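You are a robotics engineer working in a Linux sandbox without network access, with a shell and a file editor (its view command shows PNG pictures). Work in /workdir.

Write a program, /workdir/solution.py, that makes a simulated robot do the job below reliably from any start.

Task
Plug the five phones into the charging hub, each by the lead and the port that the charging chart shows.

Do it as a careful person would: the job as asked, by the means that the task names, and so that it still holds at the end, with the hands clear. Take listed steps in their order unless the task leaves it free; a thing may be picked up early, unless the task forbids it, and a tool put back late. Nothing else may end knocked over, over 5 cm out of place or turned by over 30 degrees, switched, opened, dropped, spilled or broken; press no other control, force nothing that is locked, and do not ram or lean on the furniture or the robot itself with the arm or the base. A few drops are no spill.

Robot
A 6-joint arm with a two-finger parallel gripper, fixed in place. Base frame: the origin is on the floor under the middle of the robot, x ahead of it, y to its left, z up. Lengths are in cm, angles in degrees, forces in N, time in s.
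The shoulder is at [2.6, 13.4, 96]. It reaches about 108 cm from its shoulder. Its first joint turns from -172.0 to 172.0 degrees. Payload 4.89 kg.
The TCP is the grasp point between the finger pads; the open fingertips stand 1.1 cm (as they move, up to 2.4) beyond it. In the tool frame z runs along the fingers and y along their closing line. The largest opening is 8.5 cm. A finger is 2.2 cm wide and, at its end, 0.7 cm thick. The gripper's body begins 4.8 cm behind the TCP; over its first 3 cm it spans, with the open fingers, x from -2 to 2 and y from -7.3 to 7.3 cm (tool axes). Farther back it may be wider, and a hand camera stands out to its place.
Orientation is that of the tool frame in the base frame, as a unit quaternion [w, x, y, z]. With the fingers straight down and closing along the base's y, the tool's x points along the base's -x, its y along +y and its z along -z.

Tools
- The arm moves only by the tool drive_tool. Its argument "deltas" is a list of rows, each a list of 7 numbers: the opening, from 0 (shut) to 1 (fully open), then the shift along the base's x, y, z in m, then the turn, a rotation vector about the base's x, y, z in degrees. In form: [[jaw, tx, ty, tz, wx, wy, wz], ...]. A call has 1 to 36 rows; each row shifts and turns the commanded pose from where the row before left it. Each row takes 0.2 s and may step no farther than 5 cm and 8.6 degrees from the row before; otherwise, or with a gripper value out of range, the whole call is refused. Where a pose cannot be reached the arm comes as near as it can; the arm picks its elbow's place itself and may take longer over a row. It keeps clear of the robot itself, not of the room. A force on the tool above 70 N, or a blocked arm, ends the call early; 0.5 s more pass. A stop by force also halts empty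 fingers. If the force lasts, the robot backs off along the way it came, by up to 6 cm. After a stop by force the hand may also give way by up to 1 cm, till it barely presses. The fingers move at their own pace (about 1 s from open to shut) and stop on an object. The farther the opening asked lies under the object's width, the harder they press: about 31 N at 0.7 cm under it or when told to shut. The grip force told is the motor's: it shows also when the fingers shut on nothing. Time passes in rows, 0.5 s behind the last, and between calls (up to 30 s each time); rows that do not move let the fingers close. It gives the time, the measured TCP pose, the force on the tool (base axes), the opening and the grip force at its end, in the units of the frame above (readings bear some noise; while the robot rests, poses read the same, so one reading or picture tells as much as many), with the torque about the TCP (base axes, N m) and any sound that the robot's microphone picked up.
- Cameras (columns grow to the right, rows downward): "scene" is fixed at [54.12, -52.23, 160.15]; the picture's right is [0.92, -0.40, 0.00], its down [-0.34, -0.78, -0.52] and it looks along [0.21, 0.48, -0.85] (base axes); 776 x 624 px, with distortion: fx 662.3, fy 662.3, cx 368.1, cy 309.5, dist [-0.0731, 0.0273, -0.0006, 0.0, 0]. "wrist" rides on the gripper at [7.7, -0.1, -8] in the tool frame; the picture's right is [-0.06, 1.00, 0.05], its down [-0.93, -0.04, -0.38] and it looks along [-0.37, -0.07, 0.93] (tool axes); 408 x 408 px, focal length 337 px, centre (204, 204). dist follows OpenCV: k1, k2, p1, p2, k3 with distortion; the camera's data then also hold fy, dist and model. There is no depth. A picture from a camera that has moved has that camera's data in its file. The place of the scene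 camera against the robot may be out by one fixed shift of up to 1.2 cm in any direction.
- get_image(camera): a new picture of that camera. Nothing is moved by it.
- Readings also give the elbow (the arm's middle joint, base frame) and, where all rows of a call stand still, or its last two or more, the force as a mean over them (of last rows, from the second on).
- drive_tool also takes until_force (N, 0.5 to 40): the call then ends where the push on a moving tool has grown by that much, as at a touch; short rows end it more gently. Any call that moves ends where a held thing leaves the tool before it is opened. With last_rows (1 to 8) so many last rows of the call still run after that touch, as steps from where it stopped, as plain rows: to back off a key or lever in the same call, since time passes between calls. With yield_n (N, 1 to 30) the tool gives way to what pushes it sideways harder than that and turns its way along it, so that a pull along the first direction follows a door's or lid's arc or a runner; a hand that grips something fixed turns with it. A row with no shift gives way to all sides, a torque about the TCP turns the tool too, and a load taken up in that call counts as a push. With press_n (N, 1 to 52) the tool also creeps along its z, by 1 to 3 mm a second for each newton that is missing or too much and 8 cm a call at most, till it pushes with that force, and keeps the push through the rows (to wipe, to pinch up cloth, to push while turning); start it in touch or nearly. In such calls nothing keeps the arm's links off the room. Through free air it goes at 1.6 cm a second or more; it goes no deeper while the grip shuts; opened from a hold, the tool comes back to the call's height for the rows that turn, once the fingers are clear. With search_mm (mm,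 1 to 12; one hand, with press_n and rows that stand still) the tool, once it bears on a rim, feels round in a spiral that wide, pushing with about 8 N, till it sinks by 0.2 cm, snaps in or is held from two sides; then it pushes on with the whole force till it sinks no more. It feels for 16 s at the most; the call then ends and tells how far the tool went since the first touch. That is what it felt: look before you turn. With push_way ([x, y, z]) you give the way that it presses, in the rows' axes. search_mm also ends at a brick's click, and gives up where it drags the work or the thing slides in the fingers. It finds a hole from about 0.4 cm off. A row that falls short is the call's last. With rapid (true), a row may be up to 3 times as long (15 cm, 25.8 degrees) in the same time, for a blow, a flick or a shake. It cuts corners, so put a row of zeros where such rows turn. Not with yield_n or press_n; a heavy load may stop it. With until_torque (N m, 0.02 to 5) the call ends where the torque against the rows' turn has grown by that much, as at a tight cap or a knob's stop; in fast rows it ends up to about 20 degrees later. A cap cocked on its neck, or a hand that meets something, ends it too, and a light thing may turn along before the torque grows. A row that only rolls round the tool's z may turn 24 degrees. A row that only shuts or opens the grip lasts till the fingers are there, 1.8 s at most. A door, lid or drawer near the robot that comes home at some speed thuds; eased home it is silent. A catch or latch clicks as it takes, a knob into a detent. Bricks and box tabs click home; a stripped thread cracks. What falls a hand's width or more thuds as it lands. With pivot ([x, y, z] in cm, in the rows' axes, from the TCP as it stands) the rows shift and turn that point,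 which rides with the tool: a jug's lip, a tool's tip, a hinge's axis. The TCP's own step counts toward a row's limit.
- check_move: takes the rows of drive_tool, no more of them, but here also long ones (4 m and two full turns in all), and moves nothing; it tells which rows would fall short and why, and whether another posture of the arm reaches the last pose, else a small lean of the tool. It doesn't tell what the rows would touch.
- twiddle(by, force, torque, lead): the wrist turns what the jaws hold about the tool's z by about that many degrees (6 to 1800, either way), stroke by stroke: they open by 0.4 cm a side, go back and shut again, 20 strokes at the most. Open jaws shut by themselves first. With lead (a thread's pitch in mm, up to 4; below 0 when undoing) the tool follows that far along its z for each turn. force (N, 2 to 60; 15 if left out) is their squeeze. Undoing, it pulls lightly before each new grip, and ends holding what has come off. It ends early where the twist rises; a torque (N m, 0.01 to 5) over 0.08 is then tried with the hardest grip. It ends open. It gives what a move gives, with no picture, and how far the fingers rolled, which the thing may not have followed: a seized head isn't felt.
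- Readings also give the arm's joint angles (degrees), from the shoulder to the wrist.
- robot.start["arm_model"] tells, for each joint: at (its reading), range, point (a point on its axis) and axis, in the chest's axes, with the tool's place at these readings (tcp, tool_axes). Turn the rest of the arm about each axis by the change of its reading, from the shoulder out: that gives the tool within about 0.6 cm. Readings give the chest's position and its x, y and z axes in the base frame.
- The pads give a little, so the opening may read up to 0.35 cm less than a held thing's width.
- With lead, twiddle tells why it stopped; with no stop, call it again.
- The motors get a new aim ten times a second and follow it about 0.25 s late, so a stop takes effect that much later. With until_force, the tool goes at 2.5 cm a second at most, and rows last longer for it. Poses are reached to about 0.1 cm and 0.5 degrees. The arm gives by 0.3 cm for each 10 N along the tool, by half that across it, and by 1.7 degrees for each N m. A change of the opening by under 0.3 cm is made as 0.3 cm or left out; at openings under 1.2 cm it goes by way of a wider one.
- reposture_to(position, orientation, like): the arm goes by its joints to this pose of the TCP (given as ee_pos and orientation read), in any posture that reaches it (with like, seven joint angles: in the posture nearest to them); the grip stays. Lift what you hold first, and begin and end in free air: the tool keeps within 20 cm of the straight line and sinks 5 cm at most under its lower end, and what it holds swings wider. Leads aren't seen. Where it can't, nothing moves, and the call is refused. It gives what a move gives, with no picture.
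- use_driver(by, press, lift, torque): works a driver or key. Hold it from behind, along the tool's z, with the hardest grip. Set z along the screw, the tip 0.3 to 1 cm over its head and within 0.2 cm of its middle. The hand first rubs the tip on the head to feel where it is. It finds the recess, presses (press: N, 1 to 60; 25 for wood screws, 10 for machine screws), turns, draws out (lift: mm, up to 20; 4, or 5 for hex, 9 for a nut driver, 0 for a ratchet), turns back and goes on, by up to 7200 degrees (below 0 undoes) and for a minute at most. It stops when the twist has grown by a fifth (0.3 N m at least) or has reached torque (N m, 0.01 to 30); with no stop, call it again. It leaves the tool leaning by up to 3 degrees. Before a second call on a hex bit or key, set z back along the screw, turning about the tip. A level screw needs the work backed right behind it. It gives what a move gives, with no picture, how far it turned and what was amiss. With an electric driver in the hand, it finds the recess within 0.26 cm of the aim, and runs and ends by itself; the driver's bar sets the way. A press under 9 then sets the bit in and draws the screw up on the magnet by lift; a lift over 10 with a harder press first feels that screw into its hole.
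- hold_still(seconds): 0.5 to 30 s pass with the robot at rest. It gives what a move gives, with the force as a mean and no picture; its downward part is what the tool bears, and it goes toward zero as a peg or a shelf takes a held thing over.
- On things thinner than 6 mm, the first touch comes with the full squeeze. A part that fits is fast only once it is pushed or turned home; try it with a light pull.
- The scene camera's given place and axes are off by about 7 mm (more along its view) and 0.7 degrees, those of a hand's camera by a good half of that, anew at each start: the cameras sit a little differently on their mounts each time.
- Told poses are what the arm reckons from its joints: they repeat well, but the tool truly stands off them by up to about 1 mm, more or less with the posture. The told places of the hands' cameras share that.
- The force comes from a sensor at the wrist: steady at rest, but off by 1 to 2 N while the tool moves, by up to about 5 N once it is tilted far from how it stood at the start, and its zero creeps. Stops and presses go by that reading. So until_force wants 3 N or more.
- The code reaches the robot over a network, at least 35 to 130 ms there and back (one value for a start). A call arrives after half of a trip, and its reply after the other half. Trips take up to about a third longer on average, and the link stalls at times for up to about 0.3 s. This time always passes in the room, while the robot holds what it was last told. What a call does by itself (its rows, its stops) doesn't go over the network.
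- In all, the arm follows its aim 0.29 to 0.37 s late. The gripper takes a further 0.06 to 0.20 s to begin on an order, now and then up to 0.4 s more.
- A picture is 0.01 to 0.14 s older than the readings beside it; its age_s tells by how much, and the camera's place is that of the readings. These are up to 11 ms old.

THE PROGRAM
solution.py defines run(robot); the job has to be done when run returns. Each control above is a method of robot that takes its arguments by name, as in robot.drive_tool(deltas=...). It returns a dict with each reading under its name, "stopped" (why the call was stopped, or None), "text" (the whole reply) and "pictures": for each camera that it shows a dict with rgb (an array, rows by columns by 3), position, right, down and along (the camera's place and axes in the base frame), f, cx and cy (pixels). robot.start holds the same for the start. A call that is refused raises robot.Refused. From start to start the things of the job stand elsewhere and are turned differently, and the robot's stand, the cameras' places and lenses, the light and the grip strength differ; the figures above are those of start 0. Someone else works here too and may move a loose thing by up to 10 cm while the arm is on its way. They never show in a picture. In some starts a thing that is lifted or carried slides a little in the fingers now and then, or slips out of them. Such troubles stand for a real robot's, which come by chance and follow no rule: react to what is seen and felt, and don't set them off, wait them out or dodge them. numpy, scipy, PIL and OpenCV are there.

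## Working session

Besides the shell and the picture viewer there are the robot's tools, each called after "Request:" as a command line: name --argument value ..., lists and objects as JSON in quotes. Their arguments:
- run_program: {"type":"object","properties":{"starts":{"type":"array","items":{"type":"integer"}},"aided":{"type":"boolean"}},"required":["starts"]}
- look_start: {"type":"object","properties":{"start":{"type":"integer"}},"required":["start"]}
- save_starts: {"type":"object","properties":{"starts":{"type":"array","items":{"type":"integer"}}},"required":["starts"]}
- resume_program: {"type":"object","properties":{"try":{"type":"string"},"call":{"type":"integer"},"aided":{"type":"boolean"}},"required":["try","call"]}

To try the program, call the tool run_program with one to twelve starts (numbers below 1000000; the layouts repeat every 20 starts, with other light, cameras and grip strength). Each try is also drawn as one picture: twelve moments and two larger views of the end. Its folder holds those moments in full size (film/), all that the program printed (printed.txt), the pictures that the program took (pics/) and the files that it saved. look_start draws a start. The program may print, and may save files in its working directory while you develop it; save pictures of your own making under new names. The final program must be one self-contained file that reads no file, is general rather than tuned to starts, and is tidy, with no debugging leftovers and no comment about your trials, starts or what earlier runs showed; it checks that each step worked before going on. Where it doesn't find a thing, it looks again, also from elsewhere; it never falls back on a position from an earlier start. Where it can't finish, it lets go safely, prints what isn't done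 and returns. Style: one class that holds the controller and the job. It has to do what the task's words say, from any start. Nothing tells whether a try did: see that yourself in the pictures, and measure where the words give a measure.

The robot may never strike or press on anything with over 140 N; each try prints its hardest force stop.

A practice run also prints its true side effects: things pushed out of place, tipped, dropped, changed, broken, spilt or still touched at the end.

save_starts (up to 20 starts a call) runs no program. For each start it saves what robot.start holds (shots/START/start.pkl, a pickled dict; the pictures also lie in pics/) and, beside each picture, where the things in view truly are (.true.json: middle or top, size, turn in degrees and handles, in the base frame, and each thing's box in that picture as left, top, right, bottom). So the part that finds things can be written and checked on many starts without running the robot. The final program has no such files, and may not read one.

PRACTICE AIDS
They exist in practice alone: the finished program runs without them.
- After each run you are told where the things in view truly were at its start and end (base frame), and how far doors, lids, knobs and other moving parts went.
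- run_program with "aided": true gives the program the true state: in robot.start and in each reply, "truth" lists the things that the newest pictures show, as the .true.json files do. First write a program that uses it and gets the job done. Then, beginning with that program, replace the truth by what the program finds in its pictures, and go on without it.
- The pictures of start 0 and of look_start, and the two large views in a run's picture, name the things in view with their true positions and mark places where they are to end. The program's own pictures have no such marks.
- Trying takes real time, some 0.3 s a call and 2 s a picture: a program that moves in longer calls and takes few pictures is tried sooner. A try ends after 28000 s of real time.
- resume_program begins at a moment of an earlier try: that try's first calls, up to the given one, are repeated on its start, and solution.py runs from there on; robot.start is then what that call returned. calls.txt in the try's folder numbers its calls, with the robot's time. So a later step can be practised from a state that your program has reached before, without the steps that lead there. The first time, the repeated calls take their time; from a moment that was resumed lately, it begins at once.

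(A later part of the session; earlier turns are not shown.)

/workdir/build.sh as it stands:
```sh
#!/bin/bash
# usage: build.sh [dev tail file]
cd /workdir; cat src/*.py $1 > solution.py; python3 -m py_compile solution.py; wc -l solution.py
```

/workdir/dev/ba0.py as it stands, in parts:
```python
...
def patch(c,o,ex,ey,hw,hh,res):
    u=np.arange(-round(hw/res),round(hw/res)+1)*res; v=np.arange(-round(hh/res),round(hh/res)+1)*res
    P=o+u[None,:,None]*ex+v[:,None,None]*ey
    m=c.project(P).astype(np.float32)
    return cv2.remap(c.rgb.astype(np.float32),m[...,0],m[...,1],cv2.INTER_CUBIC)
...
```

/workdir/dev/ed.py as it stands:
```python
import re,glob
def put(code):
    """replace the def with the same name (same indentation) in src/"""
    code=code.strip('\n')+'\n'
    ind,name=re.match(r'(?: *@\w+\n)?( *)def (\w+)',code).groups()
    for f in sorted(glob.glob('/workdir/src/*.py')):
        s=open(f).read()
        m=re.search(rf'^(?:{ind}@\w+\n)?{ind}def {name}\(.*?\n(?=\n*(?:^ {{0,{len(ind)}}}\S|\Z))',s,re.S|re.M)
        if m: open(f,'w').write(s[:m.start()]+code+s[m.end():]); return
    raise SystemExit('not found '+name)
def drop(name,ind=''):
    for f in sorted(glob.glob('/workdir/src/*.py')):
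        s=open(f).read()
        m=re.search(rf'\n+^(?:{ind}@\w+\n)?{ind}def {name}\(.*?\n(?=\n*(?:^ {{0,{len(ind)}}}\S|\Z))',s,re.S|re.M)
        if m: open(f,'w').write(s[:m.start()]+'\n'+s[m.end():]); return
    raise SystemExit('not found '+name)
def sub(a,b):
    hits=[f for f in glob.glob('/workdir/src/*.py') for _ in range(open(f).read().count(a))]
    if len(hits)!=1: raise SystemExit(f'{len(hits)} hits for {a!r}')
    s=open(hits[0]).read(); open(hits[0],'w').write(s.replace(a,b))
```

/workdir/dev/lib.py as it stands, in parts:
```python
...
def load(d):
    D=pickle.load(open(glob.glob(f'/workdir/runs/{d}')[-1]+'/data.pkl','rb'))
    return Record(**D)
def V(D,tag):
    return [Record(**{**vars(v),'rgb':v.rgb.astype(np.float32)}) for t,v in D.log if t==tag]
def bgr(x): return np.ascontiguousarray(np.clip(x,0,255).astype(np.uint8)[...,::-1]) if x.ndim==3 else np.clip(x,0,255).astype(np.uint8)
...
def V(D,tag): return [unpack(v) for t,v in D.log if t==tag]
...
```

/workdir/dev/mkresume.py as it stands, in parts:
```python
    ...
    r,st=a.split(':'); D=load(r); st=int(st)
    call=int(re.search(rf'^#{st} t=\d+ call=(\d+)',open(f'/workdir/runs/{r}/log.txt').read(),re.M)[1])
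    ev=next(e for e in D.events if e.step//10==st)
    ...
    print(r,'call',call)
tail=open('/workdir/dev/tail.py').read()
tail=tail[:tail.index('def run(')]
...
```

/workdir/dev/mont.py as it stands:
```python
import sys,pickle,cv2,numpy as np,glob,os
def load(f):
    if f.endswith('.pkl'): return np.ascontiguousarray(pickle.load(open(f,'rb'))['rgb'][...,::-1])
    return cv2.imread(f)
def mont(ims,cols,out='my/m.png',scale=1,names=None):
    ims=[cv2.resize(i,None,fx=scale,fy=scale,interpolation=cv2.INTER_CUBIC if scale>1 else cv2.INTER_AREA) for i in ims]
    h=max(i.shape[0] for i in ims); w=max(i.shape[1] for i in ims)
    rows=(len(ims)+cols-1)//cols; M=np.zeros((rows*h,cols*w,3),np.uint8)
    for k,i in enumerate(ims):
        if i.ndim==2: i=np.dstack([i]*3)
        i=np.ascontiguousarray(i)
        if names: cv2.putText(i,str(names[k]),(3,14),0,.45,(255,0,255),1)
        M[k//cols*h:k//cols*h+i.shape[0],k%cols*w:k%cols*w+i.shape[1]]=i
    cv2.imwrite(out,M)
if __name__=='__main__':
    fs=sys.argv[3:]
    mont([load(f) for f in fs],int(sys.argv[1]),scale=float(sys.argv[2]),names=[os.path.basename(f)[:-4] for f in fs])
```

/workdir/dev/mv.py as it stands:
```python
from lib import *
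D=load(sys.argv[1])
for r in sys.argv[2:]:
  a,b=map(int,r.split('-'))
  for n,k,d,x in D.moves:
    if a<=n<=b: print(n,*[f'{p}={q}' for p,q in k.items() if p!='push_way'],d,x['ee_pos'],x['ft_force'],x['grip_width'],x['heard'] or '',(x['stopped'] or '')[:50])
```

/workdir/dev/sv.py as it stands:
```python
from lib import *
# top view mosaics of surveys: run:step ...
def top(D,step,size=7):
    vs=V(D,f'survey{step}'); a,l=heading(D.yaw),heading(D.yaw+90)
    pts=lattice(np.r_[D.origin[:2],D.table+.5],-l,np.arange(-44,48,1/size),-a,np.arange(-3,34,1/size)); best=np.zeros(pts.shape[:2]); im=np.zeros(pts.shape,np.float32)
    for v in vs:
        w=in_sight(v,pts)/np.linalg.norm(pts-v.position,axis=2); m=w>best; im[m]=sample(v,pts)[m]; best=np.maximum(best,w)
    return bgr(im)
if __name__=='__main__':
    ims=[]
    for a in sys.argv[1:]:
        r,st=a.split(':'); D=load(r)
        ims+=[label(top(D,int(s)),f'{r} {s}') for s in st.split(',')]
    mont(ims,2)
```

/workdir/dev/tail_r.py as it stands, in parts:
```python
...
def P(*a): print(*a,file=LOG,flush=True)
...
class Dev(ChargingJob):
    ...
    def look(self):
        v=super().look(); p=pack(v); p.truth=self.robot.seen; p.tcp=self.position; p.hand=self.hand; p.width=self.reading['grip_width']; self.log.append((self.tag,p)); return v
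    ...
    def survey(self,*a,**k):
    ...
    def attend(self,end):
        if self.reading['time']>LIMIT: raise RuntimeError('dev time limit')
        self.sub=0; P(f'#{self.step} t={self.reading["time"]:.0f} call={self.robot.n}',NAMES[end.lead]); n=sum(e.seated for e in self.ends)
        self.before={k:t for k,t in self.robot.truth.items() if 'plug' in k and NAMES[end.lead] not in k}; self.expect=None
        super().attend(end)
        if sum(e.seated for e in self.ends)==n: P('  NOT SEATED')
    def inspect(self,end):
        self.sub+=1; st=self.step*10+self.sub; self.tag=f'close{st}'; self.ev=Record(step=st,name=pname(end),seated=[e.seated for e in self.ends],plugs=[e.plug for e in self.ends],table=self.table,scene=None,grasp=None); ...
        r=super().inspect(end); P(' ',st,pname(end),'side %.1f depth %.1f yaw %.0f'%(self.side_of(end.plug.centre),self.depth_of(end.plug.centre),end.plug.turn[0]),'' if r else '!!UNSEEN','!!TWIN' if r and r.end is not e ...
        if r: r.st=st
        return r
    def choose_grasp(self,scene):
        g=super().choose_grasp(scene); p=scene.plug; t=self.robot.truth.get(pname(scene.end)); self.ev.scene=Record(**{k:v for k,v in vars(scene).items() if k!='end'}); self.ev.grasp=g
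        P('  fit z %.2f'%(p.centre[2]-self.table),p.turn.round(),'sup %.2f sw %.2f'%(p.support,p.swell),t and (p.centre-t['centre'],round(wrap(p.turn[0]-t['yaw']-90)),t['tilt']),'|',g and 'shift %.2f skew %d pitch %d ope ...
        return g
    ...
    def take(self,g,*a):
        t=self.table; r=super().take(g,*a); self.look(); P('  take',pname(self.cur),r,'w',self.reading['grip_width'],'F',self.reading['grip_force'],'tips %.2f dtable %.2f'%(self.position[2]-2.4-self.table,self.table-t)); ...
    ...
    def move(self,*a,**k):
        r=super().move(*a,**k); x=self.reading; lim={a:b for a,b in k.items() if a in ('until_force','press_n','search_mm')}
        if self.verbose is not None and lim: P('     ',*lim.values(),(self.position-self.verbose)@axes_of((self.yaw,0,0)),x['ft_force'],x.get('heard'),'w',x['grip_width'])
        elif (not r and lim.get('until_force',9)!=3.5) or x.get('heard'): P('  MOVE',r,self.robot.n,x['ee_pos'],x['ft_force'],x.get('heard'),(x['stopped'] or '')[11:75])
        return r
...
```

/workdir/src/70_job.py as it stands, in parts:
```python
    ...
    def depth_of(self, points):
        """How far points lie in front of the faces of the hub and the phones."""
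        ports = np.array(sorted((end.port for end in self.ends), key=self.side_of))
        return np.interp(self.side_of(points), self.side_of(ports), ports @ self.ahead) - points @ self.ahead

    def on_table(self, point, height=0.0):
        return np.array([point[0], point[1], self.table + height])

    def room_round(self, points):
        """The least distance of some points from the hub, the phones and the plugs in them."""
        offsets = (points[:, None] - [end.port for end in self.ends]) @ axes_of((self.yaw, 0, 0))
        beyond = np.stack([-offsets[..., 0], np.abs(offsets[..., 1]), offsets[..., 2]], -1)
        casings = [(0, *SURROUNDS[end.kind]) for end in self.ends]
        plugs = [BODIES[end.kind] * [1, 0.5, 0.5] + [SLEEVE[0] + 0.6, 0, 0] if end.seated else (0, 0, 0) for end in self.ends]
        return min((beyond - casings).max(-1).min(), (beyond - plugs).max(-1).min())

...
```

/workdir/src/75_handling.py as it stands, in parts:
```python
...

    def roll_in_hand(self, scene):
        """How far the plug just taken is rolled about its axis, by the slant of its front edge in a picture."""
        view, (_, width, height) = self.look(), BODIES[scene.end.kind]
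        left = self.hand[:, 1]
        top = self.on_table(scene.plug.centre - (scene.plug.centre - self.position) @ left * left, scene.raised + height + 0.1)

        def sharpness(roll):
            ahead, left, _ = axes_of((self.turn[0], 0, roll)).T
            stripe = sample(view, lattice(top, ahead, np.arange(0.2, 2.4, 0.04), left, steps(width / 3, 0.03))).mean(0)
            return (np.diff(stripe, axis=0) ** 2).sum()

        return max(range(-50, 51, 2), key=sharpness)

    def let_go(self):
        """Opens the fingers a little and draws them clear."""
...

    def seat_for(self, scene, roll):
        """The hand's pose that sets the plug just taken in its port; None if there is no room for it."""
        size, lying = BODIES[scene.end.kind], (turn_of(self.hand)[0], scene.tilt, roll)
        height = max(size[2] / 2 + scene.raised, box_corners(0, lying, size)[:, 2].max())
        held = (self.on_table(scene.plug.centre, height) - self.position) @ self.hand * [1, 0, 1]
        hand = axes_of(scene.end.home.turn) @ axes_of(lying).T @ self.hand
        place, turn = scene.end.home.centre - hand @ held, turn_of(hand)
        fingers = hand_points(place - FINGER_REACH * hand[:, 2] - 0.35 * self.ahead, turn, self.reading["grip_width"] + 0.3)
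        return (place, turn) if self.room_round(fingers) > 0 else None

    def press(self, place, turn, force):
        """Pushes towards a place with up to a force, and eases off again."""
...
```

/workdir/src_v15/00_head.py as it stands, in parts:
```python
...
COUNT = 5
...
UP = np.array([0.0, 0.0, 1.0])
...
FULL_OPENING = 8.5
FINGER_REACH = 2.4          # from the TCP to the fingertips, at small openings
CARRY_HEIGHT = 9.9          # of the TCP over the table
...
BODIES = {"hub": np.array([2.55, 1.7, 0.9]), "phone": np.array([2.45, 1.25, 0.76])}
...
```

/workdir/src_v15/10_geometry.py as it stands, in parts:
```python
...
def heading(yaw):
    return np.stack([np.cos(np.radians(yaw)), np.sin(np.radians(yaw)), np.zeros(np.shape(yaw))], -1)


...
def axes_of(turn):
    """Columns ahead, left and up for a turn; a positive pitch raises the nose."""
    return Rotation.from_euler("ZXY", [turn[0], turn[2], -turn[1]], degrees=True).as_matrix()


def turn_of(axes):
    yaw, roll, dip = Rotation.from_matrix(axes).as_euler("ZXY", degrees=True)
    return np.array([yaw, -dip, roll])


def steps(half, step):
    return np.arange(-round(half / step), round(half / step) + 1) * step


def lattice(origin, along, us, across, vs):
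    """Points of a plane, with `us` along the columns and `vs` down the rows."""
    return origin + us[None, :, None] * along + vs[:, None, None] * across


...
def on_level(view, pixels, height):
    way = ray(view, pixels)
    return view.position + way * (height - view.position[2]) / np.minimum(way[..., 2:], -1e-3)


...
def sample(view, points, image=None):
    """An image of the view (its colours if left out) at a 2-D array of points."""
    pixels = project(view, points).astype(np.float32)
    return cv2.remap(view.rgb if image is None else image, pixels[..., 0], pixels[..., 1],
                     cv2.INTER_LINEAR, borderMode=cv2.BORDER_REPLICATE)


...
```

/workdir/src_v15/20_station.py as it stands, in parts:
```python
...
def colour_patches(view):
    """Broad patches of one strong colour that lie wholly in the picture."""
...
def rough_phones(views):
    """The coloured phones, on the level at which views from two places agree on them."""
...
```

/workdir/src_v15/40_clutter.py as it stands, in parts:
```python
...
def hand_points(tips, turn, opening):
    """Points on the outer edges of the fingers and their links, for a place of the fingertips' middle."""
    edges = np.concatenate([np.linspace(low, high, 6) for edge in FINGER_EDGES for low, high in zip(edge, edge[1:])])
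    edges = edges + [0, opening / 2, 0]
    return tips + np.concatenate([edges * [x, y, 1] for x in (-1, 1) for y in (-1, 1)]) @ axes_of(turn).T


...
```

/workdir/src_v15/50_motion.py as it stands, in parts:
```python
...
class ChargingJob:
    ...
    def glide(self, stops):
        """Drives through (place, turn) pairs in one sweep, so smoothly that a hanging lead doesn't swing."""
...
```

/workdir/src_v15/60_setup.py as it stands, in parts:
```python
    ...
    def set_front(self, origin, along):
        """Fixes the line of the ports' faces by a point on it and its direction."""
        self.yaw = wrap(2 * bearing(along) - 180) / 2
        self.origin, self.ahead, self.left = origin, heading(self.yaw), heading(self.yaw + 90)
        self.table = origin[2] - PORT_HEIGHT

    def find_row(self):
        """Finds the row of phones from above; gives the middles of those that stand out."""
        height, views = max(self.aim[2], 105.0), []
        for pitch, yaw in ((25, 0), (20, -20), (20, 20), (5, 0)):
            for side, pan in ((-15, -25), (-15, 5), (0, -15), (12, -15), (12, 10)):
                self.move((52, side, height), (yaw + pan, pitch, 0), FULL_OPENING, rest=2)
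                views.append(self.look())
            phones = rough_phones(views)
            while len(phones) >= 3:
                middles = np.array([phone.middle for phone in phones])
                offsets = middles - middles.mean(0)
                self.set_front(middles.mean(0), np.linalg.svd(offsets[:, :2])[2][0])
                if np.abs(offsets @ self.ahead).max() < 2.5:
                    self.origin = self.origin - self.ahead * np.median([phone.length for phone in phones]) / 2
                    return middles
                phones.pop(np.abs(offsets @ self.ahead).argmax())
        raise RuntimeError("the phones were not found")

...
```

```bash
cd /workdir && sed -n 1,135p src/20_station.py
```

```text
# ---------------------------------------------------------------- phones, ports and chart

def colour_patches(view):
    """Broad patches of one strong colour that lie wholly in the picture."""
    smooth = cv2.GaussianBlur(view.rgb, (0, 0), 1.0)
    tint = chroma(smooth / np.percentile(smooth[view.clear], 70, axis=0))
    strong = (np.abs(tint) > 0.17) & (smooth.max(-1) > 35)
    inner = cv2.erode(view.clear.astype(np.uint8), disc(1)) > 0
    patches = []
    for hue in np.exp(1j * np.radians(np.arange(0, 360, 10))):
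        band = ndimage.binary_fill_holes(strong & (np.abs(np.angle(tint / hue, deg=True)) < 22))
        labels, _ = ndimage.label(cv2.morphologyEx(band.astype(np.uint8), cv2.MORPH_OPEN, disc(4)))
        for label in np.flatnonzero(np.bincount(labels.ravel())[1:] > 300) + 1:
            inside = labels == label
            if inner[inside].all() and abs(np.angle(tint[inside].mean() / hue, deg=True)) < 7:
                outline = cv2.convexHull(np.argwhere(inside)[:, ::-1].astype(np.float32))[:, 0]
                moments = cv2.moments(outline)
                patches.append(Record(view=view, outline=outline, tint=tint[inside].mean(),
                                      middle=np.array([moments["m10"], moments["m01"]]) / moments["m00"]))
    return patches


def as_phone(patch, level):
    """The middle and length of a patch if it has a phone's size at that level, else None."""
    outline = on_level(patch.view, patch.outline, level)[:, :2].astype(np.float32)
    centre, sides, _ = cv2.minAreaRect(outline)
    if 5.5 < min(sides) < 9.5 and 13 < max(sides) < 19.5:
        return Record(middle=np.array([*centre, level]), length=max(sides) - 1.5)
    return None


def rough_phones(views):
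    """The coloured phones, on the level at which views from two places agree on them."""
    patches, levels, phones = sum(map(colour_patches, views), []), [], []
    for one, other in itertools.combinations(patches, 2):
        if (np.linalg.norm(one.view.position - other.view.position) > 8
                and abs(np.angle(one.tint / other.tint, deg=True)) < 15):
            middle, miss = triangulate([(one.view, one.middle), (other.view, other.middle)])
            if miss < 0.8 and as_phone(one, middle[2]) and as_phone(other, middle[2]):
                levels.append(middle[2])
    for patch in patches if levels else []:
        phone = as_phone(patch, np.median(levels))
        if phone and all(np.linalg.norm(phone.middle - known.middle) > 6 for known in phones):
            phones.append(phone)
    return phones


def port_scores(view, kind, middle, left, half_width, half_height, step):
    """How well a dark hole in a bright rim explains the picture at points of an upright plane."""
    width, height = HOLES[kind]
    us, vs = steps(width / 2 + 0.3, step), steps(height / 2 + 0.19, step)
    outside = np.maximum(np.abs(us)[None] - width / 2, np.abs(vs)[:, None] - height / 2)
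    hole, whole = (1 - np.tanh(outside / 0.07)) / 2, (1 - np.tanh((outside - RIM) / 0.07)) / 2
    parts = np.stack([np.ones(hole.size), hole.ravel(), whole.ravel()], 1)
    patterns = np.vstack([np.linalg.qr(parts)[0].T[1:], np.linalg.pinv(parts)[1]])
    points = lattice(middle, left, steps(half_width + us[-1], step), UP, steps(half_height + vs[-1], step))
    colours = cv2.GaussianBlur(sample(view, points), (0, 0), 0.035 / step).astype(float)
    first, second, darker = (cv2.filter2D(colours, -1, pattern.reshape(hole.shape)) for pattern in patterns)
    spread = cv2.blur(colours ** 2, hole.shape[::-1]) - cv2.blur(colours, hole.shape[::-1]) ** 2
    scores = (first ** 2 + second ** 2).sum(-1) / (hole.size * (spread.sum(-1) + 2))
    seen = cv2.erode(in_sight(view, points).astype(np.uint8), np.ones(hole.shape, np.uint8))
    inner = np.s_[len(vs) // 2:-(len(vs) // 2), len(us) // 2:-(len(us) // 2)]
    return (scores * seen * (darker.sum(-1) < 0))[inner], points[inner]


def sight_port(views, kind, guess, left, slack):
    """(view, pixel) pairs for the port near a guessed place, and how well they fit."""
    sightings, fits, step = [], [], 0.025
    for view in views:
        if not in_sight(view, guess):
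            continue
        scores, points = port_scores(view, kind, guess, left, slack, slack, step)
        row, column = np.add(np.unravel_index(scores[1:-1, 1:-1].argmax(), scores[1:-1, 1:-1].shape), 1)
        if scores[row, column] > 0.55 and scores[row - 1:row + 2, column - 1:column + 2].min() > 0:
            shift = vertex(*scores[row, column - 1:column + 2]) * left + vertex(*scores[row - 1:row + 2, column]) * UP
            sightings.append((view, project(view, points[row, column] + step * shift)))
            fits.append(scores[row, column])
    return sightings, sum(fits)


def find_ports(views, kind, middle, left, half_width, half_height):
    """Places near an upright plane at which several views agree on a port, best first."""
    ahead, spots, guesses, ports = np.cross(left, UP), [], [], []
    for view in views:
        scores, points = port_scores(view, kind, middle, left, half_width, half_height, 0.05)
        spots += [(view, project(view, points[row, column])) for row, column in peaks(scores, 0.35, 15)]
    for pair in itertools.combinations(spots, 2):
        point, miss = triangulate(pair)
        if (miss < 0.12 and abs((point - middle) @ ahead) < 3.5
                and all(np.linalg.norm(point - known) > 0.4 for known in guesses)):
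            guesses.append(point)
    for guess in guesses:
        sightings, fit = sight_port(views, kind, guess, left, 0.3)
        if len(sightings) > 1:
            point, miss = triangulate(sightings)
            if miss < 0.12 and all(np.linalg.norm(point - known) > 0.5 for _, known in ports):
                ports.append((fit, point))
    return [point for _, point in sorted(ports, key=lambda port: -port[0])]


def even_row(ports, left):
    """Five evenly spaced ports on one level, from left to right, or None."""
    for chosen in itertools.combinations(ports[:9], COUNT):
        row = np.array(sorted(chosen, key=lambda point: -point @ left))
        gaps = np.diff(row, axis=0)
        if np.abs(gaps - gaps.mean(0)).max() < 0.4 and abs(gaps[:, 2].mean()) < 0.2:
            return row
    return None


def fit_mount(sightings, ports):
    """The hand camera's mounting error and the ports' places that explain all sightings."""
    def misfit(values):
        places = values[6:].reshape(-1, 3)
        misses = [project(remounted(view, values[:6]), place) - pixel
                  for place, seen in zip(places, sightings) for view, pixel in seen]
        return np.concatenate(misses + [values[:3] * 0.7, values[3:6] * 30])
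    fit = least_squares(misfit, np.concatenate([np.zeros(6), np.ravel(ports)]), loss="soft_l1", f_scale=0.5)
    return fit.x[:6], fit.x[6:].reshape(-1, 3), float(np.abs(fit.fun[:-6]).mean())


def chart_rows(view, middle, left):
    """(bar colour, phone colour) of the chart's rows from the top, against its paper; or None."""
    back = axes_of((bearing(left) - 90, 60, 0))[:, 0]
    points = lattice(middle, -left, steps(24, 0.1), -back, steps(18, 0.1))
    picture, seen = sample(view, points), in_sight(view, points)
    paper = cv2.morphologyEx(cv2.GaussianBlur(picture, (0, 0), 1.2), cv2.MORPH_CLOSE, np.ones((21, 1), np.uint8))
    inked = (((picture + 1) / (paper + 1)).min(-1) < 0.84) & seen
    long = np.zeros(inked.shape, np.uint8)
    for rise in range(-5, 6):
        stroke = cv2.line(np.zeros((11, 51), np.uint8), (0, 5 - rise), (50, 5 + rise), 1)
        long |= cv2.morphologyEx(cv2.erode(inked.astype(np.uint8), disc(1)), cv2.MORPH_OPEN, stroke | stroke[::-1, ::-1])
    labels, _ = ndimage.label(long)
```

```bash
cd /workdir && cat > dev/t7.py <<'EOF'
from lib import *
D=load(sys.argv[1]); vs=V(D,'station'); print(len(vs),D.origin,D.yaw)
for n in (5,10,15,20):
    print(n,[(p.middle,round(p.length,1)) for p in rough_phones(vs[:n])])
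ims=[]
for v in vs[:15]:
    im=bgr(v.rgb)
    for p in colour_patches(v): cv2.polylines(im,[p.outline.astype(np.int32)],True,(0,255,0),1)
    ims.append(cv2.resize(im[::-1,::-1].copy(),(280,280)))
mont(ims,5,scale=1)
EOF
python3 dev/t7.py 023_start115
```

```text
75 [ 87.62 -12.05  76.58] 24.86225902697251
5 [(array([129.57, -83.96,  76.58]), 17.1), (array([ 81.53, -21.27,  76.58]), 15.9), (array([79.7 , -3.84, 76.58]), 15.6), (array([77.65, 24.44, 76.58]), 15.5), (array([76.69, 33.12, 76.58]), 15.4)]
10 [(array([129.8 , -84.16,  76.49]), 17.1), (array([ 81.63, -21.3 ,  76.49]), 15.9), (array([79.8 , -3.82, 76.49]), 15.6), (array([77.75, 24.46, 76.49]), 15.5), (array([76.79, 33.18, 76.49]), 15.4)]
15 [(array([129.8 , -84.16,  76.49]), 17.1), (array([ 81.63, -21.3 ,  76.49]), 15.9), (array([79.8 , -3.82, 76.49]), 15.6), (array([77.75, 24.46, 76.49]), 15.5), (array([76.79, 33.18, 76.49]), 15.4)]
20 [(array([129.8 , -84.16,  76.49]), 17.1), (array([ 81.63, -21.3 ,  76.49]), 15.9), (array([79.8 , -3.82, 76.49]), 15.6), (array([77.75, 24.46, 76.49]), 15.5), (array([76.79, 33.18, 76.49]), 15.4)]
```

View /workdir/my/m.png

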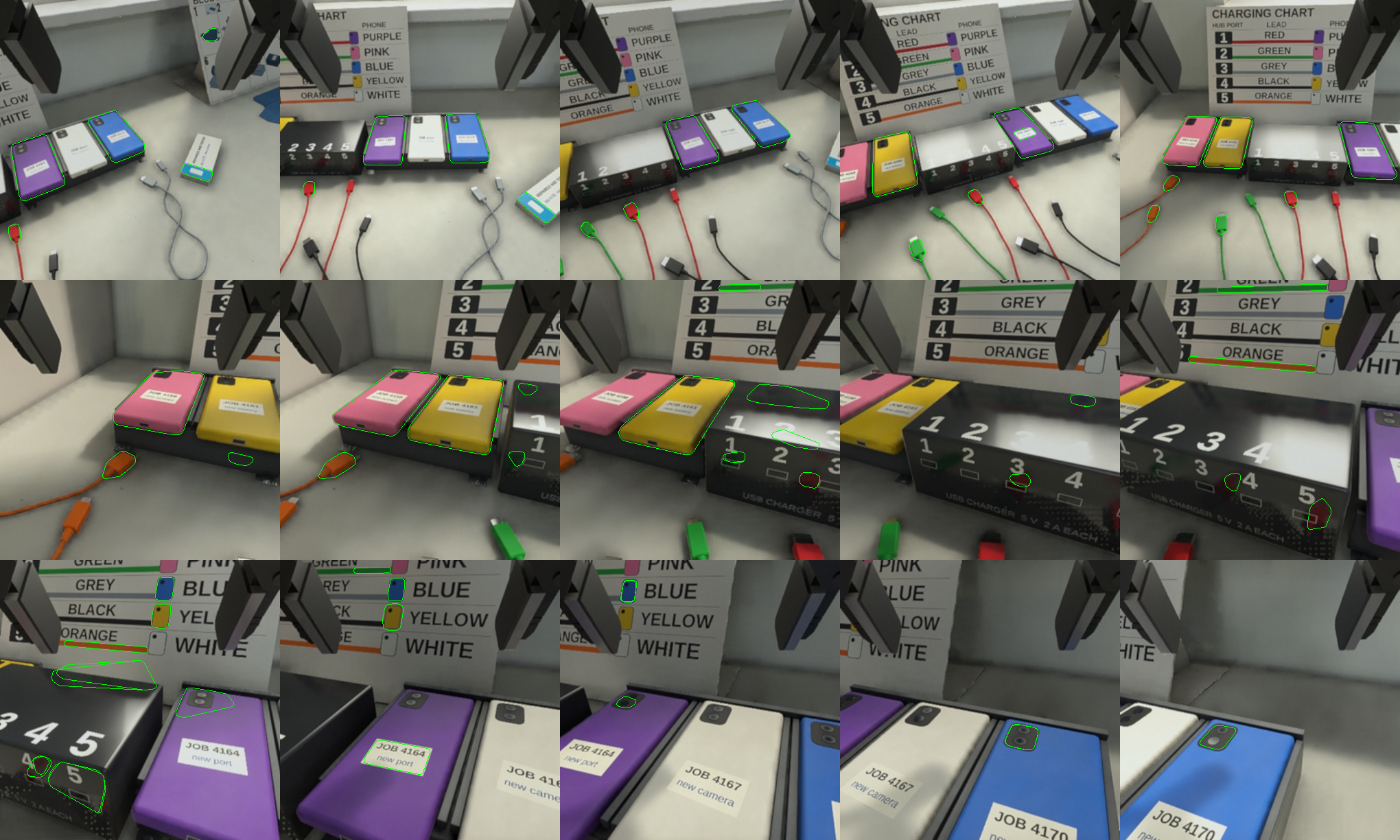

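```bash
cd /workdir && python3 dev/mv.py 023_start4012 675-695 745-756 | cut -c1-150; python3 dev/sv.py 023_start4012:1,10,11,12,13,16; ls runs/023_start4012/film | head -20
```

```text
675 until_force=5 [-0.33  0.62  0.  ] [74.95, 24.93, 76.36] [-0.9, -1.0, 0.8] 0.0  
676 [0. 0. 0.] [74.95, 24.93, 76.36] [-0.9, -0.9, 0.7] 2.48  
677 until_force=5 [ 0.    0.   -0.59] [74.97, 24.93, 75.75] [-1.0, -0.5, 1.0] 2.48  
678 until_force=3.5 [ 0.    0.   -0.83] [74.97, 24.91, 75.32] [-0.4, -0.3, 1.1] 2.48  stopped in row 11: the force on the tool changed b
679 [-0.03 -0.01  0.09] [74.96, 24.95, 75.43] [-0.8, -0.3, 1.1] 2.48  
680 [0. 0. 0.] [74.96, 24.95, 75.44] [-0.7, -0.4, 1.2] 1.71  
681 [0. 0. 0.] [74.96, 24.95, 75.44] [-0.5, -0.2, 1.2] 1.71  
683 [0.   0.   7.41] [74.93, 24.92, 82.77] [-0.3, -0.8, -0.1] 1.71  
685 [3.44 0.41 5.1 ] [78.38, 25.28, 87.97] [-2.4, 1.0, -2.9] 1.71  
686 [0. 0. 0.] [78.38, 25.28, 87.97] [-2.2, 0.9, -2.5] 1.71  
687 [0. 0. 4.] [78.38, 25.17, 91.98] [-1.7, 1.3, -2.8] 1.71  
688 [0. 0. 5.] [78.38, 25.21, 96.93] [-1.4, 0.5, -3.4] 1.71  
689 [0. 0. 6.] [78.4, 25.08, 102.86] [-1.3, -2.4, -6.9] 1.71  
690 [ -3.44  -0.41 -20.1 ] [74.59, 24.8, 85.23] [-22.5, -4.0, 44.7] 1.68  
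691 until_force=8 [ 0.    0.   -7.41] [74.64, 24.88, 85.22] [-3.9, -0.7, 5.6] 1.68  stopped in row 1: the force on the tool changed by
692 until_force=4 [ 0.    0.   -8.95] [74.65, 24.81, 85.28] [-2.4, -0.5, 3.4] 1.68  stopped in row 3: the force on the tool changed by
693 [0. 0. 0.] [74.7, 24.86, 85.37] [-3.3, -0.7, 5.4] 2.24  
694 [-0.14 -0.07  1.99] [74.6, 24.79, 87.19] [-0.6, -0.3, 0.3] 2.27 thud 
695 [0. 0. 0.] [74.64, 24.75, 87.23] [-1.0, -0.7, 0.5] 2.27  
746 [0.   0.   7.41] [69.19, 35.84, 82.8] [-0.8, -0.7, -0.1] 1.68  
748 [4.96 0.59 5.1 ] [74.12, 36.43, 88.0] [-2.3, 1.3, -1.7] 1.68  
749 [0. 0. 0.] [74.12, 36.42, 88.0] [-2.4, 0.8, -1.6] 1.68  
750 [0. 0. 4.] [74.14, 36.42, 92.0] [-2.3, 0.5, -2.1] 1.68  
751 [0. 0. 5.] [74.17, 36.4, 97.03] [-2.3, 0.2, -2.2] 1.68  
752 [0. 0. 6.] [74.16, 36.44, 103.03] [-2.2, 0.6, -2.0] 1.68  
753 [0. 0. 8.] [74.16, 36.47, 110.98] [-2.0, 0.7, -1.4] 1.68 pop 
754 [ 0.  0. 10.] [74.12, 36.44, 121.0] [-2.1, 0.4, -1.1] 1.68  
755 [ 0.   0.  11.4] [74.13, 36.42, 132.39] [-2.4, 0.9, -1.2] 1.68  
00_0s.png
01_46s.png
02_98s.png
03_164s.png
04_252s.png
05_389s.png
06_605s.png
07_759s.png
08_947s.png
09_1166s.png
10_1435s.png
11_1679s.png
```

View /workdir/my/m.png

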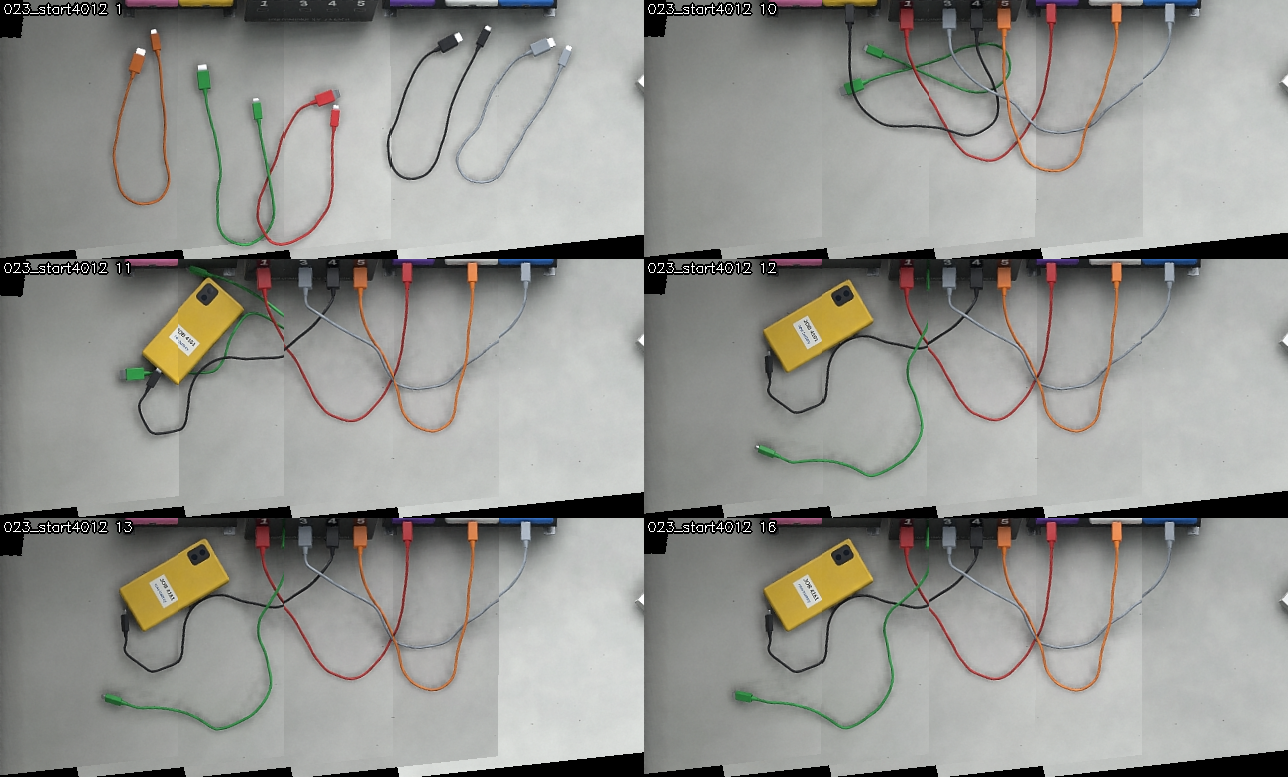

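```bash
cd /workdir && grep -c SWEEP runs/015_*/log.txt runs/023_*/log.txt | tr '\n' ' ' | sed 's/runs\///g; s/\/log.txt//g'; echo; grep -E '^#|moved' runs/023_start4012/log.txt | head -20 | tr '\n' ' '; echo; grep -E ' moved [ws]' runs/015_*/log.txt runs/023_*/log.txt | sed 's/runs\///g; s/\/log.txt//g; s/  */ /g' | tr '\n' ';'; python3 dev/sv.py 023_start4012:3,5,7,8
```

```text
015_start12:0 015_start13:0 015_start18:0 015_start19:1 015_start20:3 015_start21:0 015_start22:0 015_start23:2 015_start24:1 015_start26:1 015_start29:0 015_start34:1 023_start105:1 023_start107:0 023_start108:0 023_start110:1 023_start111:0 023_start115:0 023_start116:0 023_start117:1 023_start2002:0 023_start3003:3 023_start4012:2 023_start5000:3 
#1 t=82 call=88 red   moved small green plug 9.4 90 #2 t=185 call=156 red #3 t=252 call=212 black #4 t=349 call=277 black #5 t=415 call=331 grey #6 t=519 call=402 grey #7 t=585 call=457 orange #8 t=680 call=525 orange #9 t=748 call=581 green #10 t=798 call=638 green   port moved [0. 0. 0.] #11 t=893 call=719 green   moved small black plug 4.5 90 #12 t=1030 call=836 green #13 t=1102 call=891 green #14 t=1174 call=948 green   port moved [0. 0. 0.] #15 t=1348 call=1075 green   port moved [0. 0. 0.] 
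015_start12: moved small green plug 9.1 90;015_start18: moved wide black plug 4.5 90;015_start22: moved wide black plug 5.2 90;015_start23: moved wide grey plug 17.7 90;015_start23: moved small grey plug 27.0 82;015_start26: moved wide black plug 13.8 90;015_start29: moved wide black plug 9.1 90;015_start34: moved small orange plug 4.4 90;015_start34: moved small grey plug 9.6 90;023_start111: moved wide black plug 5.8 90;023_start111: moved small black plug 11.4 90;023_start2002: moved wide black plug 5.3 90;023_start3003: moved small grey plug 7.5 90;023_start4012: moved small green plug 9.4 90;023_start4012: moved small black plug 4.5 90;
```

View /workdir/my/m.png

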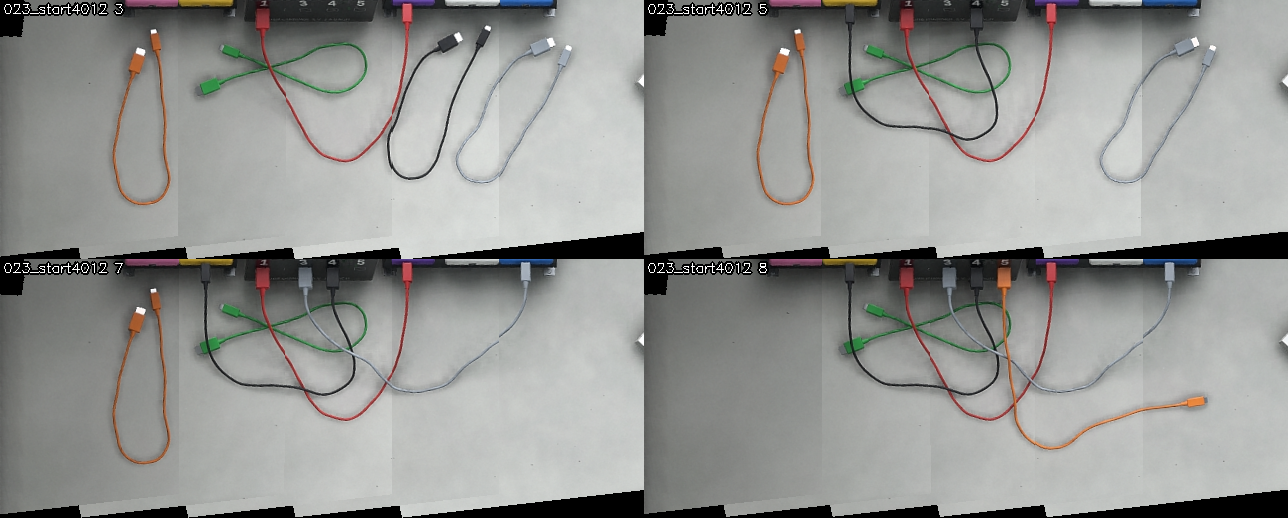

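```bash
cd /workdir && cat > /tmp/e.py <<'EOF'
import sys; sys.path.insert(0,'/workdir/dev')
from ed import *
put('''
def as_phone(patch, level):
    """The middle, length and crosswise direction of a patch if it has a phone's size at that level, else None."""
    outline = on_level(patch.view, patch.outline, level)[:, :2].astype(np.float32)
    centre, sides, angle = cv2.minAreaRect(outline)
    if 5.5 < min(sides) < 9.5 and 13 < max(sides) < 19.5:
        return Record(middle=np.array([*centre, level]), length=max(sides) - 1.5,
                      across=heading(angle + 90 * (sides[0] > sides[1])))
    return None
''')
sub('''def port_scores(''','''def phone_row(phones):
    """The most phones, three at least, that lie side by side in one line; or None."""
    for count in range(min(len(phones), COUNT), 2, -1):
        for row in itertools.combinations(phones, count):
            middles = np.array([phone.middle for phone in row])
            offsets = (middles - middles.mean(0))[:, :2]
            along, aside = np.linalg.svd(offsets)[2]
            if (np.ptp(offsets @ along) < 70 and np.abs(offsets @ aside).max() < 2
                    and all(abs(phone.across[:2] @ along) > 0.96 for phone in row)):
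                return Record(middles=middles, along=along, length=np.median([phone.length for phone in row]))
    return None


def port_scores(''')
put('''
    def find_row(self):
        """Finds the row of phones from above; gives the middles of those that stand out."""
        height, views = max(self.aim[2], 105.0), []
        for pitch, yaw in ((25, 0), (20, -20), (20, 20), (5, 0)):
            for side, pan in ((-15, -25), (-15, 5), (0, -15), (12, -15), (12, 10)):
                self.move((52, side, height), (yaw + pan, pitch, 0), FULL_OPENING, rest=2)
                views.append(self.look())
            row = phone_row(rough_phones(views))
            if row:
                self.set_front(row.middles.mean(0), row.along)
                self.origin = self.origin - self.ahead * row.length / 2
                return row.middles
        raise RuntimeError("the phones were not found")
''')
put('''
    def roll_in_hand(self, scene):
        """How far the plug just taken is rolled about its axis, by the slant of its front edge in a picture."""
        view, (_, width, height) = self.look(), BODIES[scene.end.kind]
        between = self.position + self.hand @ ((scene.plug.centre - self.position) @ self.hand * [1, 0, 1])
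        top, axes = self.on_table(between, scene.raised + height + 0.1), axes_of((self.turn[0], scene.tilt, 0))

        def sharpness(roll):
            across = axes @ axes_of((0, 0, roll))[:, 1]
            stripe = sample(view, lattice(top, axes[:, 0], np.arange(0.2, 2.4, 0.04), across, steps(width / 3, 0.03)))
            return (np.diff(stripe.mean(0), axis=0) ** 2).sum()

        return max(range(-50, 51, 2), key=sharpness)
''')
put('''
    def seat_for(self, scene, roll):
        """The hand's pose that sets the plug just taken in its port; None if there is no room for it."""
        size, lying = BODIES[scene.end.kind], axes_of((turn_of(self.hand)[0], scene.tilt, 0)) @ axes_of((0, 0, roll))
        height = max(size[2] / 2 + scene.raised, np.abs(lying[2]) @ size / 2)
        held = (self.on_table(scene.plug.centre, height) - self.position) @ self.hand * [1, 0, 1]
        hand = axes_of(scene.end.home.turn) @ lying.T @ self.hand
        place, turn = scene.end.home.centre - hand @ held, turn_of(hand)
        fingers = hand_points(place - FINGER_REACH * hand[:, 2] - 0.35 * self.ahead, turn, self.reading["grip_width"] + 0.3)
        return (place, turn) if self.room_round(fingers) > 0 else None
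''')
EOF
python3 /tmp/e.py
cat > dev/t7.py <<'EOF'
from lib import *
for r in sorted(glob.glob('/workdir/runs/01[45]_*')+glob.glob('/workdir/runs/023_*')):
    D=load(r.split('/')[-1]); D.log=D.log[:10]; vs=V(D,'station'); ph=rough_phones(vs[:5]); row=phone_row(ph)
    print(r[-13:],len(ph),row and (len(row.middles),[round(np.degrees(np.arccos(abs(p.across[:2]@row.along)))) for p in ph]),end='; ')
EOF
python3 dev/t7.py
cat > dev/b1.py <<'EOF'
def body(j):
    if j.reading['time']>1000:
        j.survey(); j.attend(j.ends[3]); return
    j.survey(); j.sub=0; end=j.ends[2]; s=j.inspect(end); g=j.choose_grasp(s); j.cur=end; j.tag='hand1'; j.take(g,s.skim)
    P('hanging',((s.hanging-g.tips)@axes_of((g.turn[0],0,0)))[np.abs((s.hanging-g.tips)@heading(g.turn[0]+90))<.15].mean(0))
    j.move(j.aim-3.2*heading(g.turn[0]),stride=.4); j.look()
    start=j.aim; over=j.on_table(start+np.clip(j.depth_of(start)-6,0,5)*j.ahead); j.move(j.on_table(start,CARRY_HEIGHT),stride=1.5); j.look(); steep=(j.yaw,68,0); j.glide([(over+15*UP,steep)]); j.look()
    for h in (15,15,17,19,21,23,25,27,30,33,36,40,45,50,55,59):
        j.move(over+h*UP,steep,stride=1.5,rest=3); a=j.force; b=j.reading['ft_force']; j.move(rest=8); P(h,b,a,j.force,j.reading['wrist_torque'])
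    P(j.reading['text']); P(list(j.reading))
EOF
python3 dev/mkresume.py dev/b1.py 023_start4012:10 023_start4012:14 && ./build.sh dev/tail_r.py
```

```text
s/014_start10 4 (4, [1, 0, 3, 1]); s/014_start11 4 (4, [1, 1, 0, 0]); s/014_start16 4 (4, [0, 1, 0, 1]); ns/014_start2 4 (4, [1, 1, 1, 0]); ns/014_start3 4 (4, [0, 0, 0, 0]); ns/014_start5 4 (4, [1, 0, 3, 1]); ns/014_start7 4 (4, [0, 0, 0, 1]); ns/014_start8 4 (4, [1, 0, 0, 1]); s/015_start12 4 (4, [1, 1, 1, 2]); s/015_start13 4 (4, [1, 0, 0, 0]); s/015_start18 4 (4, [3, 0, 1, 2]); s/015_start19 3 (3, [0, 0, 0]); s/015_start20 4 (4, [0, 0, 1, 0]); s/015_start21 4 (4, [1, 0, 0, 2]); s/015_start22 4 (4, [3, 0, 0, 0]); s/015_start23 4 (4, [0, 0, 0, 1]); s/015_start24 5 (4, [1, 0, 4, 0, 1]); s/015_start26 4 (4, [2, 1, 0, 0]); s/015_start29 4 (4, [2, 0, 0, 0]); s/015_start34 4 (4, [2, 0, 1, 2]); /023_start105 4 (4, [1, 0, 0, 1]); /023_start107 4 (4, [2, 0, 3, 1]); /023_start108 4 (4, [2, 1, 1, 0]); /023_start110 4 (4, [0, 0, 0, 0]); /023_start111 4 (4, [1, 0, 0, 0]); /023_start115 5 (4, [43, 1, 0, 0, 1]); /023_start116 4 (4, [0, 0, 1, 0]); /023_start117 4 (4, [1, 0, 0, 1]); 023_start2002 4 (4, [4, 0, 1, 3]); 023_start3003 4 (4, [0, 0, 0, 1]); 023_start4012 4 (4, [0, 1, 0, 2]); 023_start5000 4 (4, [0, 1, 0, 1]); 023_start4012 call 638
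023_start4012 call 948
1511 solution.py
```

Request:
resume_program --try "023_start4012" --call 638 --aided true

```text
start 4012: the program ran to its end; ended at 925 s after 84 calls; force stops 0; side effects: charge lead green a is still touched; picture: runs/024_start4012/film.png
truly, at the start (base frame, cm): red lead middle [62.2, 11.8, 73.3]; wide red plug middle [74.7, 9.2, 73.3], turned -153.0 degrees; small red plug middle [72.0, 7.5, 73.3], turned -89.0 degrees; green lead middle [61.4, 19.9, 73.2]; wide green plug middle [75.3, 26.7, 73.3], turned -77.0 degrees; small green plug middle [71.7, 18.5, 73.3], turned -75.0 degrees; grey lead middle [74.1, -16.4, 73.1]; wide grey plug middle [85.6, -20.4, 73.3], turned -149.0 degrees; small grey plug middle [84.4, -24.0, 73.3], turned -105.0 degrees; black lead middle [73.8, -5.4, 73.1]; wide black plug middle [84.6, -7.3, 73.3], turned -145.0 degrees; small black plug middle [85.9, -12.2, 73.3], turned -110.0 degrees; orange lead middle [65.8, 34.2, 73.1]; wide orange plug middle [76.5, 36.5, 73.3], turned -102.0 degrees; small orange plug middle [79.8, 34.2, 73.3], turned -73.0 degrees
truly, at the end (base frame, cm): red lead middle [73.6, 6.9, 74.5]; wide red plug middle [83.3, 19.7, 77.1], turned -83.0 degrees; small red plug middle [86.4, -1.8, 77.0], turned -83.0 degrees; green lead middle [79.8, 22.0, 108.8]; wide green plug middle [80.7, 22.6, 132.0], turned 97.0 degrees; small green plug middle [78.9, 23.6, 85.8], turned -18.0 degrees; grey lead middle [76.9, -4.1, 74.8]; wide grey plug middle [84.1, 12.7, 77.1], turned -83.0 degrees; small grey plug middle [88.4, -18.4, 77.1], turned -83.0 degrees; black lead middle [73.6, 15.3, 74.6]; wide black plug middle [84.5, 9.2, 77.1], turned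 -83.0 degrees; small black plug middle [83.0, 27.0, 77.0], turned -84.0 degrees; orange lead middle [74.2, -3.1, 74.8]; wide orange plug middle [84.9, 5.7, 77.1], turned -83.0 degrees; small orange plug middle [87.5, -10.1, 77.1], turned -83.0 degrees
```

Request:
resume_program --try "023_start4012" --call 948 --aided true

```text
start 4012: the program ran to its end; ended at 1241 s after 57 calls; force stops 0; side effects: none; picture: runs/025_start4012/film.png
truly, at the start (base frame, cm): red lead middle [62.2, 11.8, 73.3]; wide red plug middle [74.7, 9.2, 73.3], turned -153.0 degrees; small red plug middle [72.0, 7.5, 73.3], turned -89.0 degrees; green lead middle [61.4, 19.9, 73.2]; wide green plug middle [75.3, 26.7, 73.3], turned -77.0 degrees; small green plug middle [71.7, 18.5, 73.3], turned -75.0 degrees; grey lead middle [74.1, -16.4, 73.1]; wide grey plug middle [85.6, -20.4, 73.3], turned -149.0 degrees; small grey plug middle [84.4, -24.0, 73.3], turned -105.0 degrees; black lead middle [73.8, -5.4, 73.1]; wide black plug middle [84.6, -7.3, 73.3], turned -145.0 degrees; small black plug middle [85.9, -12.2, 73.3], turned -110.0 degrees; orange lead middle [65.8, 34.2, 73.1]; wide orange plug middle [76.5, 36.5, 73.3], turned -102.0 degrees; small orange plug middle [79.8, 34.2, 73.3], turned -73.0 degrees
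truly, at the end (base frame, cm): red lead middle [73.8, 6.4, 74.4]; wide red plug middle [83.3, 19.7, 77.1], turned -83.0 degrees; small red plug middle [86.4, -1.8, 77.0], turned -83.0 degrees; green lead middle [71.5, 26.0, 74.8]; wide green plug middle [83.6, 16.3, 77.1], turned 94.0 degrees; small green plug middle [82.0, 35.3, 77.1], turned 98.0 degrees; grey lead middle [77.4, -4.2, 75.4]; wide grey plug middle [84.1, 12.7, 77.1], turned -83.0 degrees; small grey plug middle [88.4, -18.4, 77.1], turned -84.0 degrees; black lead middle [72.5, 23.9, 74.5]; wide black plug middle [84.5, 9.2, 77.1], turned -84.0 degrees; small black plug middle [70.3, 37.4, 73.6], turned -80.0 degrees; orange lead middle [74.6, -4.9, 74.8]; wide orange plug middle [84.9, 5.7, 77.1], turned -83.0 degrees; small orange plug middle [87.5, -10.1, 77.0], turned -83.0 degrees; pink phone middle [90.5, 36.3, 77.1], turned -83.0 degrees
```

```bash
cd /workdir; tail -n 50 runs/02[45]_*/log.txt | cut -c1-600 | sed 's/array//g; s/  */ /g'
```

```text
==> runs/024_start4012/log.txt <==
t 797.7 origin [85.42 12.85 77.13] yaw 6.82 sides [7, -15, 4, 23, 0, -31, -4, 14, -7, -23]
 11 wide green plug side 14.0 depth 9.9 yaw 120 
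 fit z 0.49 [118. -6. -1.] sup 0.88 sw -0.05 (([ 0.03, -0.01, 0.14]), 179, 90) | shift -0.91 skew 0 pitch 0 open 2.50 cost 2.6 SWEEP
 take wide green plug True w 1.71 F 34.0 tips 0.10 dtable -0.02
hanging [-7.39 -0.03 3.03]
15 [-2.0, 0.2, -1.7] [-2.21 0.14 -1.67] [-2.19 0.15 -1.68] [0.06, -0.39, -0.14]
15 [-2.2, 0.1, -1.6] [-2.16 0.1 -1.64] [-2.15 0.1 -1.66] [0.05, -0.4, -0.14]
17 [-1.9, 0.5, -1.6] [-1.94 0.36 -1.56] [-1.89 0.49 -1.59] [0.05, -0.33, -0.19]
19 [-2.4, 0.8, -1.3] [-2.24 0.69 -1.2 ] [-2.32 0.77 -1.09] [0.02, -0.3, -0.22]
21 [-2.2, 0.0, -1.5] [-2.09 0.15 -1.42] [-2.14 0.09 -1.42] [0.06, -0.34, -0.16]
23 [-2.1, 0.5, -1.0] [-2.04 0.62 -0.98] [-2.11 0.56 -0.93] [0.03, -0.27, -0.21]
25 [-2.1, 0.9, -1.4] [-2.22 0.8 -1.39] [-2.27 0.85 -1.4 ] [0.04, -0.38, -0.23]
27 [-2.1, 0.6, -1.9] [-2.03 0.55 -1.72] [-2.08 0.56 -1.8 ] [0.05, -0.4, -0.2]
30 [-2.0, 0.7, -1.6] [-1.95 0.52 -1.62] [-1.96 0.59 -1.62] [0.03, -0.34, -0.2]
33 [-2.0, 0.6, -1.3] [-1.91 0.64 -1.31] [-1.96 0.69 -1.23] [0.04, -0.31, -0.2]
36 [-2.5, 0.5, -1.3] [-2.28 0.44 -1.4 ] [-2.5 0.45 -1.23] [0.05, -0.34, -0.2]
40 [-2.1, 0.8, -1.2] [-2.04 0.73 -1.17] [-2.17 0.81 -1.17] [0.03, -0.32, -0.23]
45 [-2.0, 0.5, -1.2] [-1.95 0.61 -1.33] [-2.05 0.54 -1.32] [0.05, -0.37, -0.2]
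50 [-2.0, 0.4, -1.7] [-2.18 0.49 -1.67] [-2.23 0.4 -1.81] [0.08, -0.41, -0.18]
55 [-2.4, 0.4, -1.2] [-2.16 0.6 -1.15] [-2.23 0.58 -1.15] [0.07, -0.32, -0.17]
59 [-2.1, 0.7, -1.6] [-2.15 0.75 -1.44] [-2.19 0.75 -1.58] [0.05, -0.4, -0.22]
time: 925.2
ee_pos: [78.51, 22.32, 131.98]
orientation: [0.556, -0.049, 0.829, 0.035]
ft_force: [-2.3, 0.8, -1.7]
mean force: [-2.19, 0.75, -1.58]
wrist_torque: [0.05, -0.4, -0.22]
grip_width: 1.68
grip_force: 34.6
joint angles: [6.9, 13.1, 0.0, 84.9, 165.7, 89.9, 0.2]
elbow: [15.5, 1.9, 137.41]
joints allow a turn about the tool's z of: [170.0, -170.0]
chest position: [0.01, -0.0, 96.01]
chest axes: [[1.0, 0.0, 0.0], [0.0, 1.0, 0.0], [0.0, 0.0, 1.0]]
['stopped', 'text', 'time', 'ee_pos', 'orientation', 'ft_force', 'mean force', 'wrist_torque', 'grip_width', 'grip_force', 'joint angles', 'elbow', "joints allow a turn about the tool's z of", 'chest position', 'chest axes', 'truth', 'pictures']

==> runs/025_start4012/log.txt <==
t 1174.5 origin [85.42 12.85 77.13] yaw 6.82 sides [7, -15, 4, 23, 0, -31, -4, 14, -7, -23]
#1 t=1185 call=15 green
 11 small green plug side 22.2 depth 25.1 yaw 75 
 fit z 0.86 [ 83. -13. -13.] sup 0.92 sw -0.06 (([0.07, 0.17, 0. ]), 176, 75) | shift -0.36 skew 0 pitch 0 open 2.05 cost 0.0 
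 take small green plug True w 1.4 F 34.1 tips 0.09 dtable -0.01
 !!SEAT roll -24 tilt -13 raised 0.48 [ 6.83 13.13 24.07]
 held 98.0 [ 0.27 -0.08 -1.55] 88 to home [-1.52 -0.24 0. ]
 7 [-0.38 -0.01 0.02] [-1.6, 0.2, 1.3] None w 1.4
 13 [0. 0.01 0.03] [-2.4, -0.6, 0.2] snap w 1.4
 after 98.0 [ 0.31 -0.03 -1.62] 88 to home [-0.08 -0.01 0. ]
```

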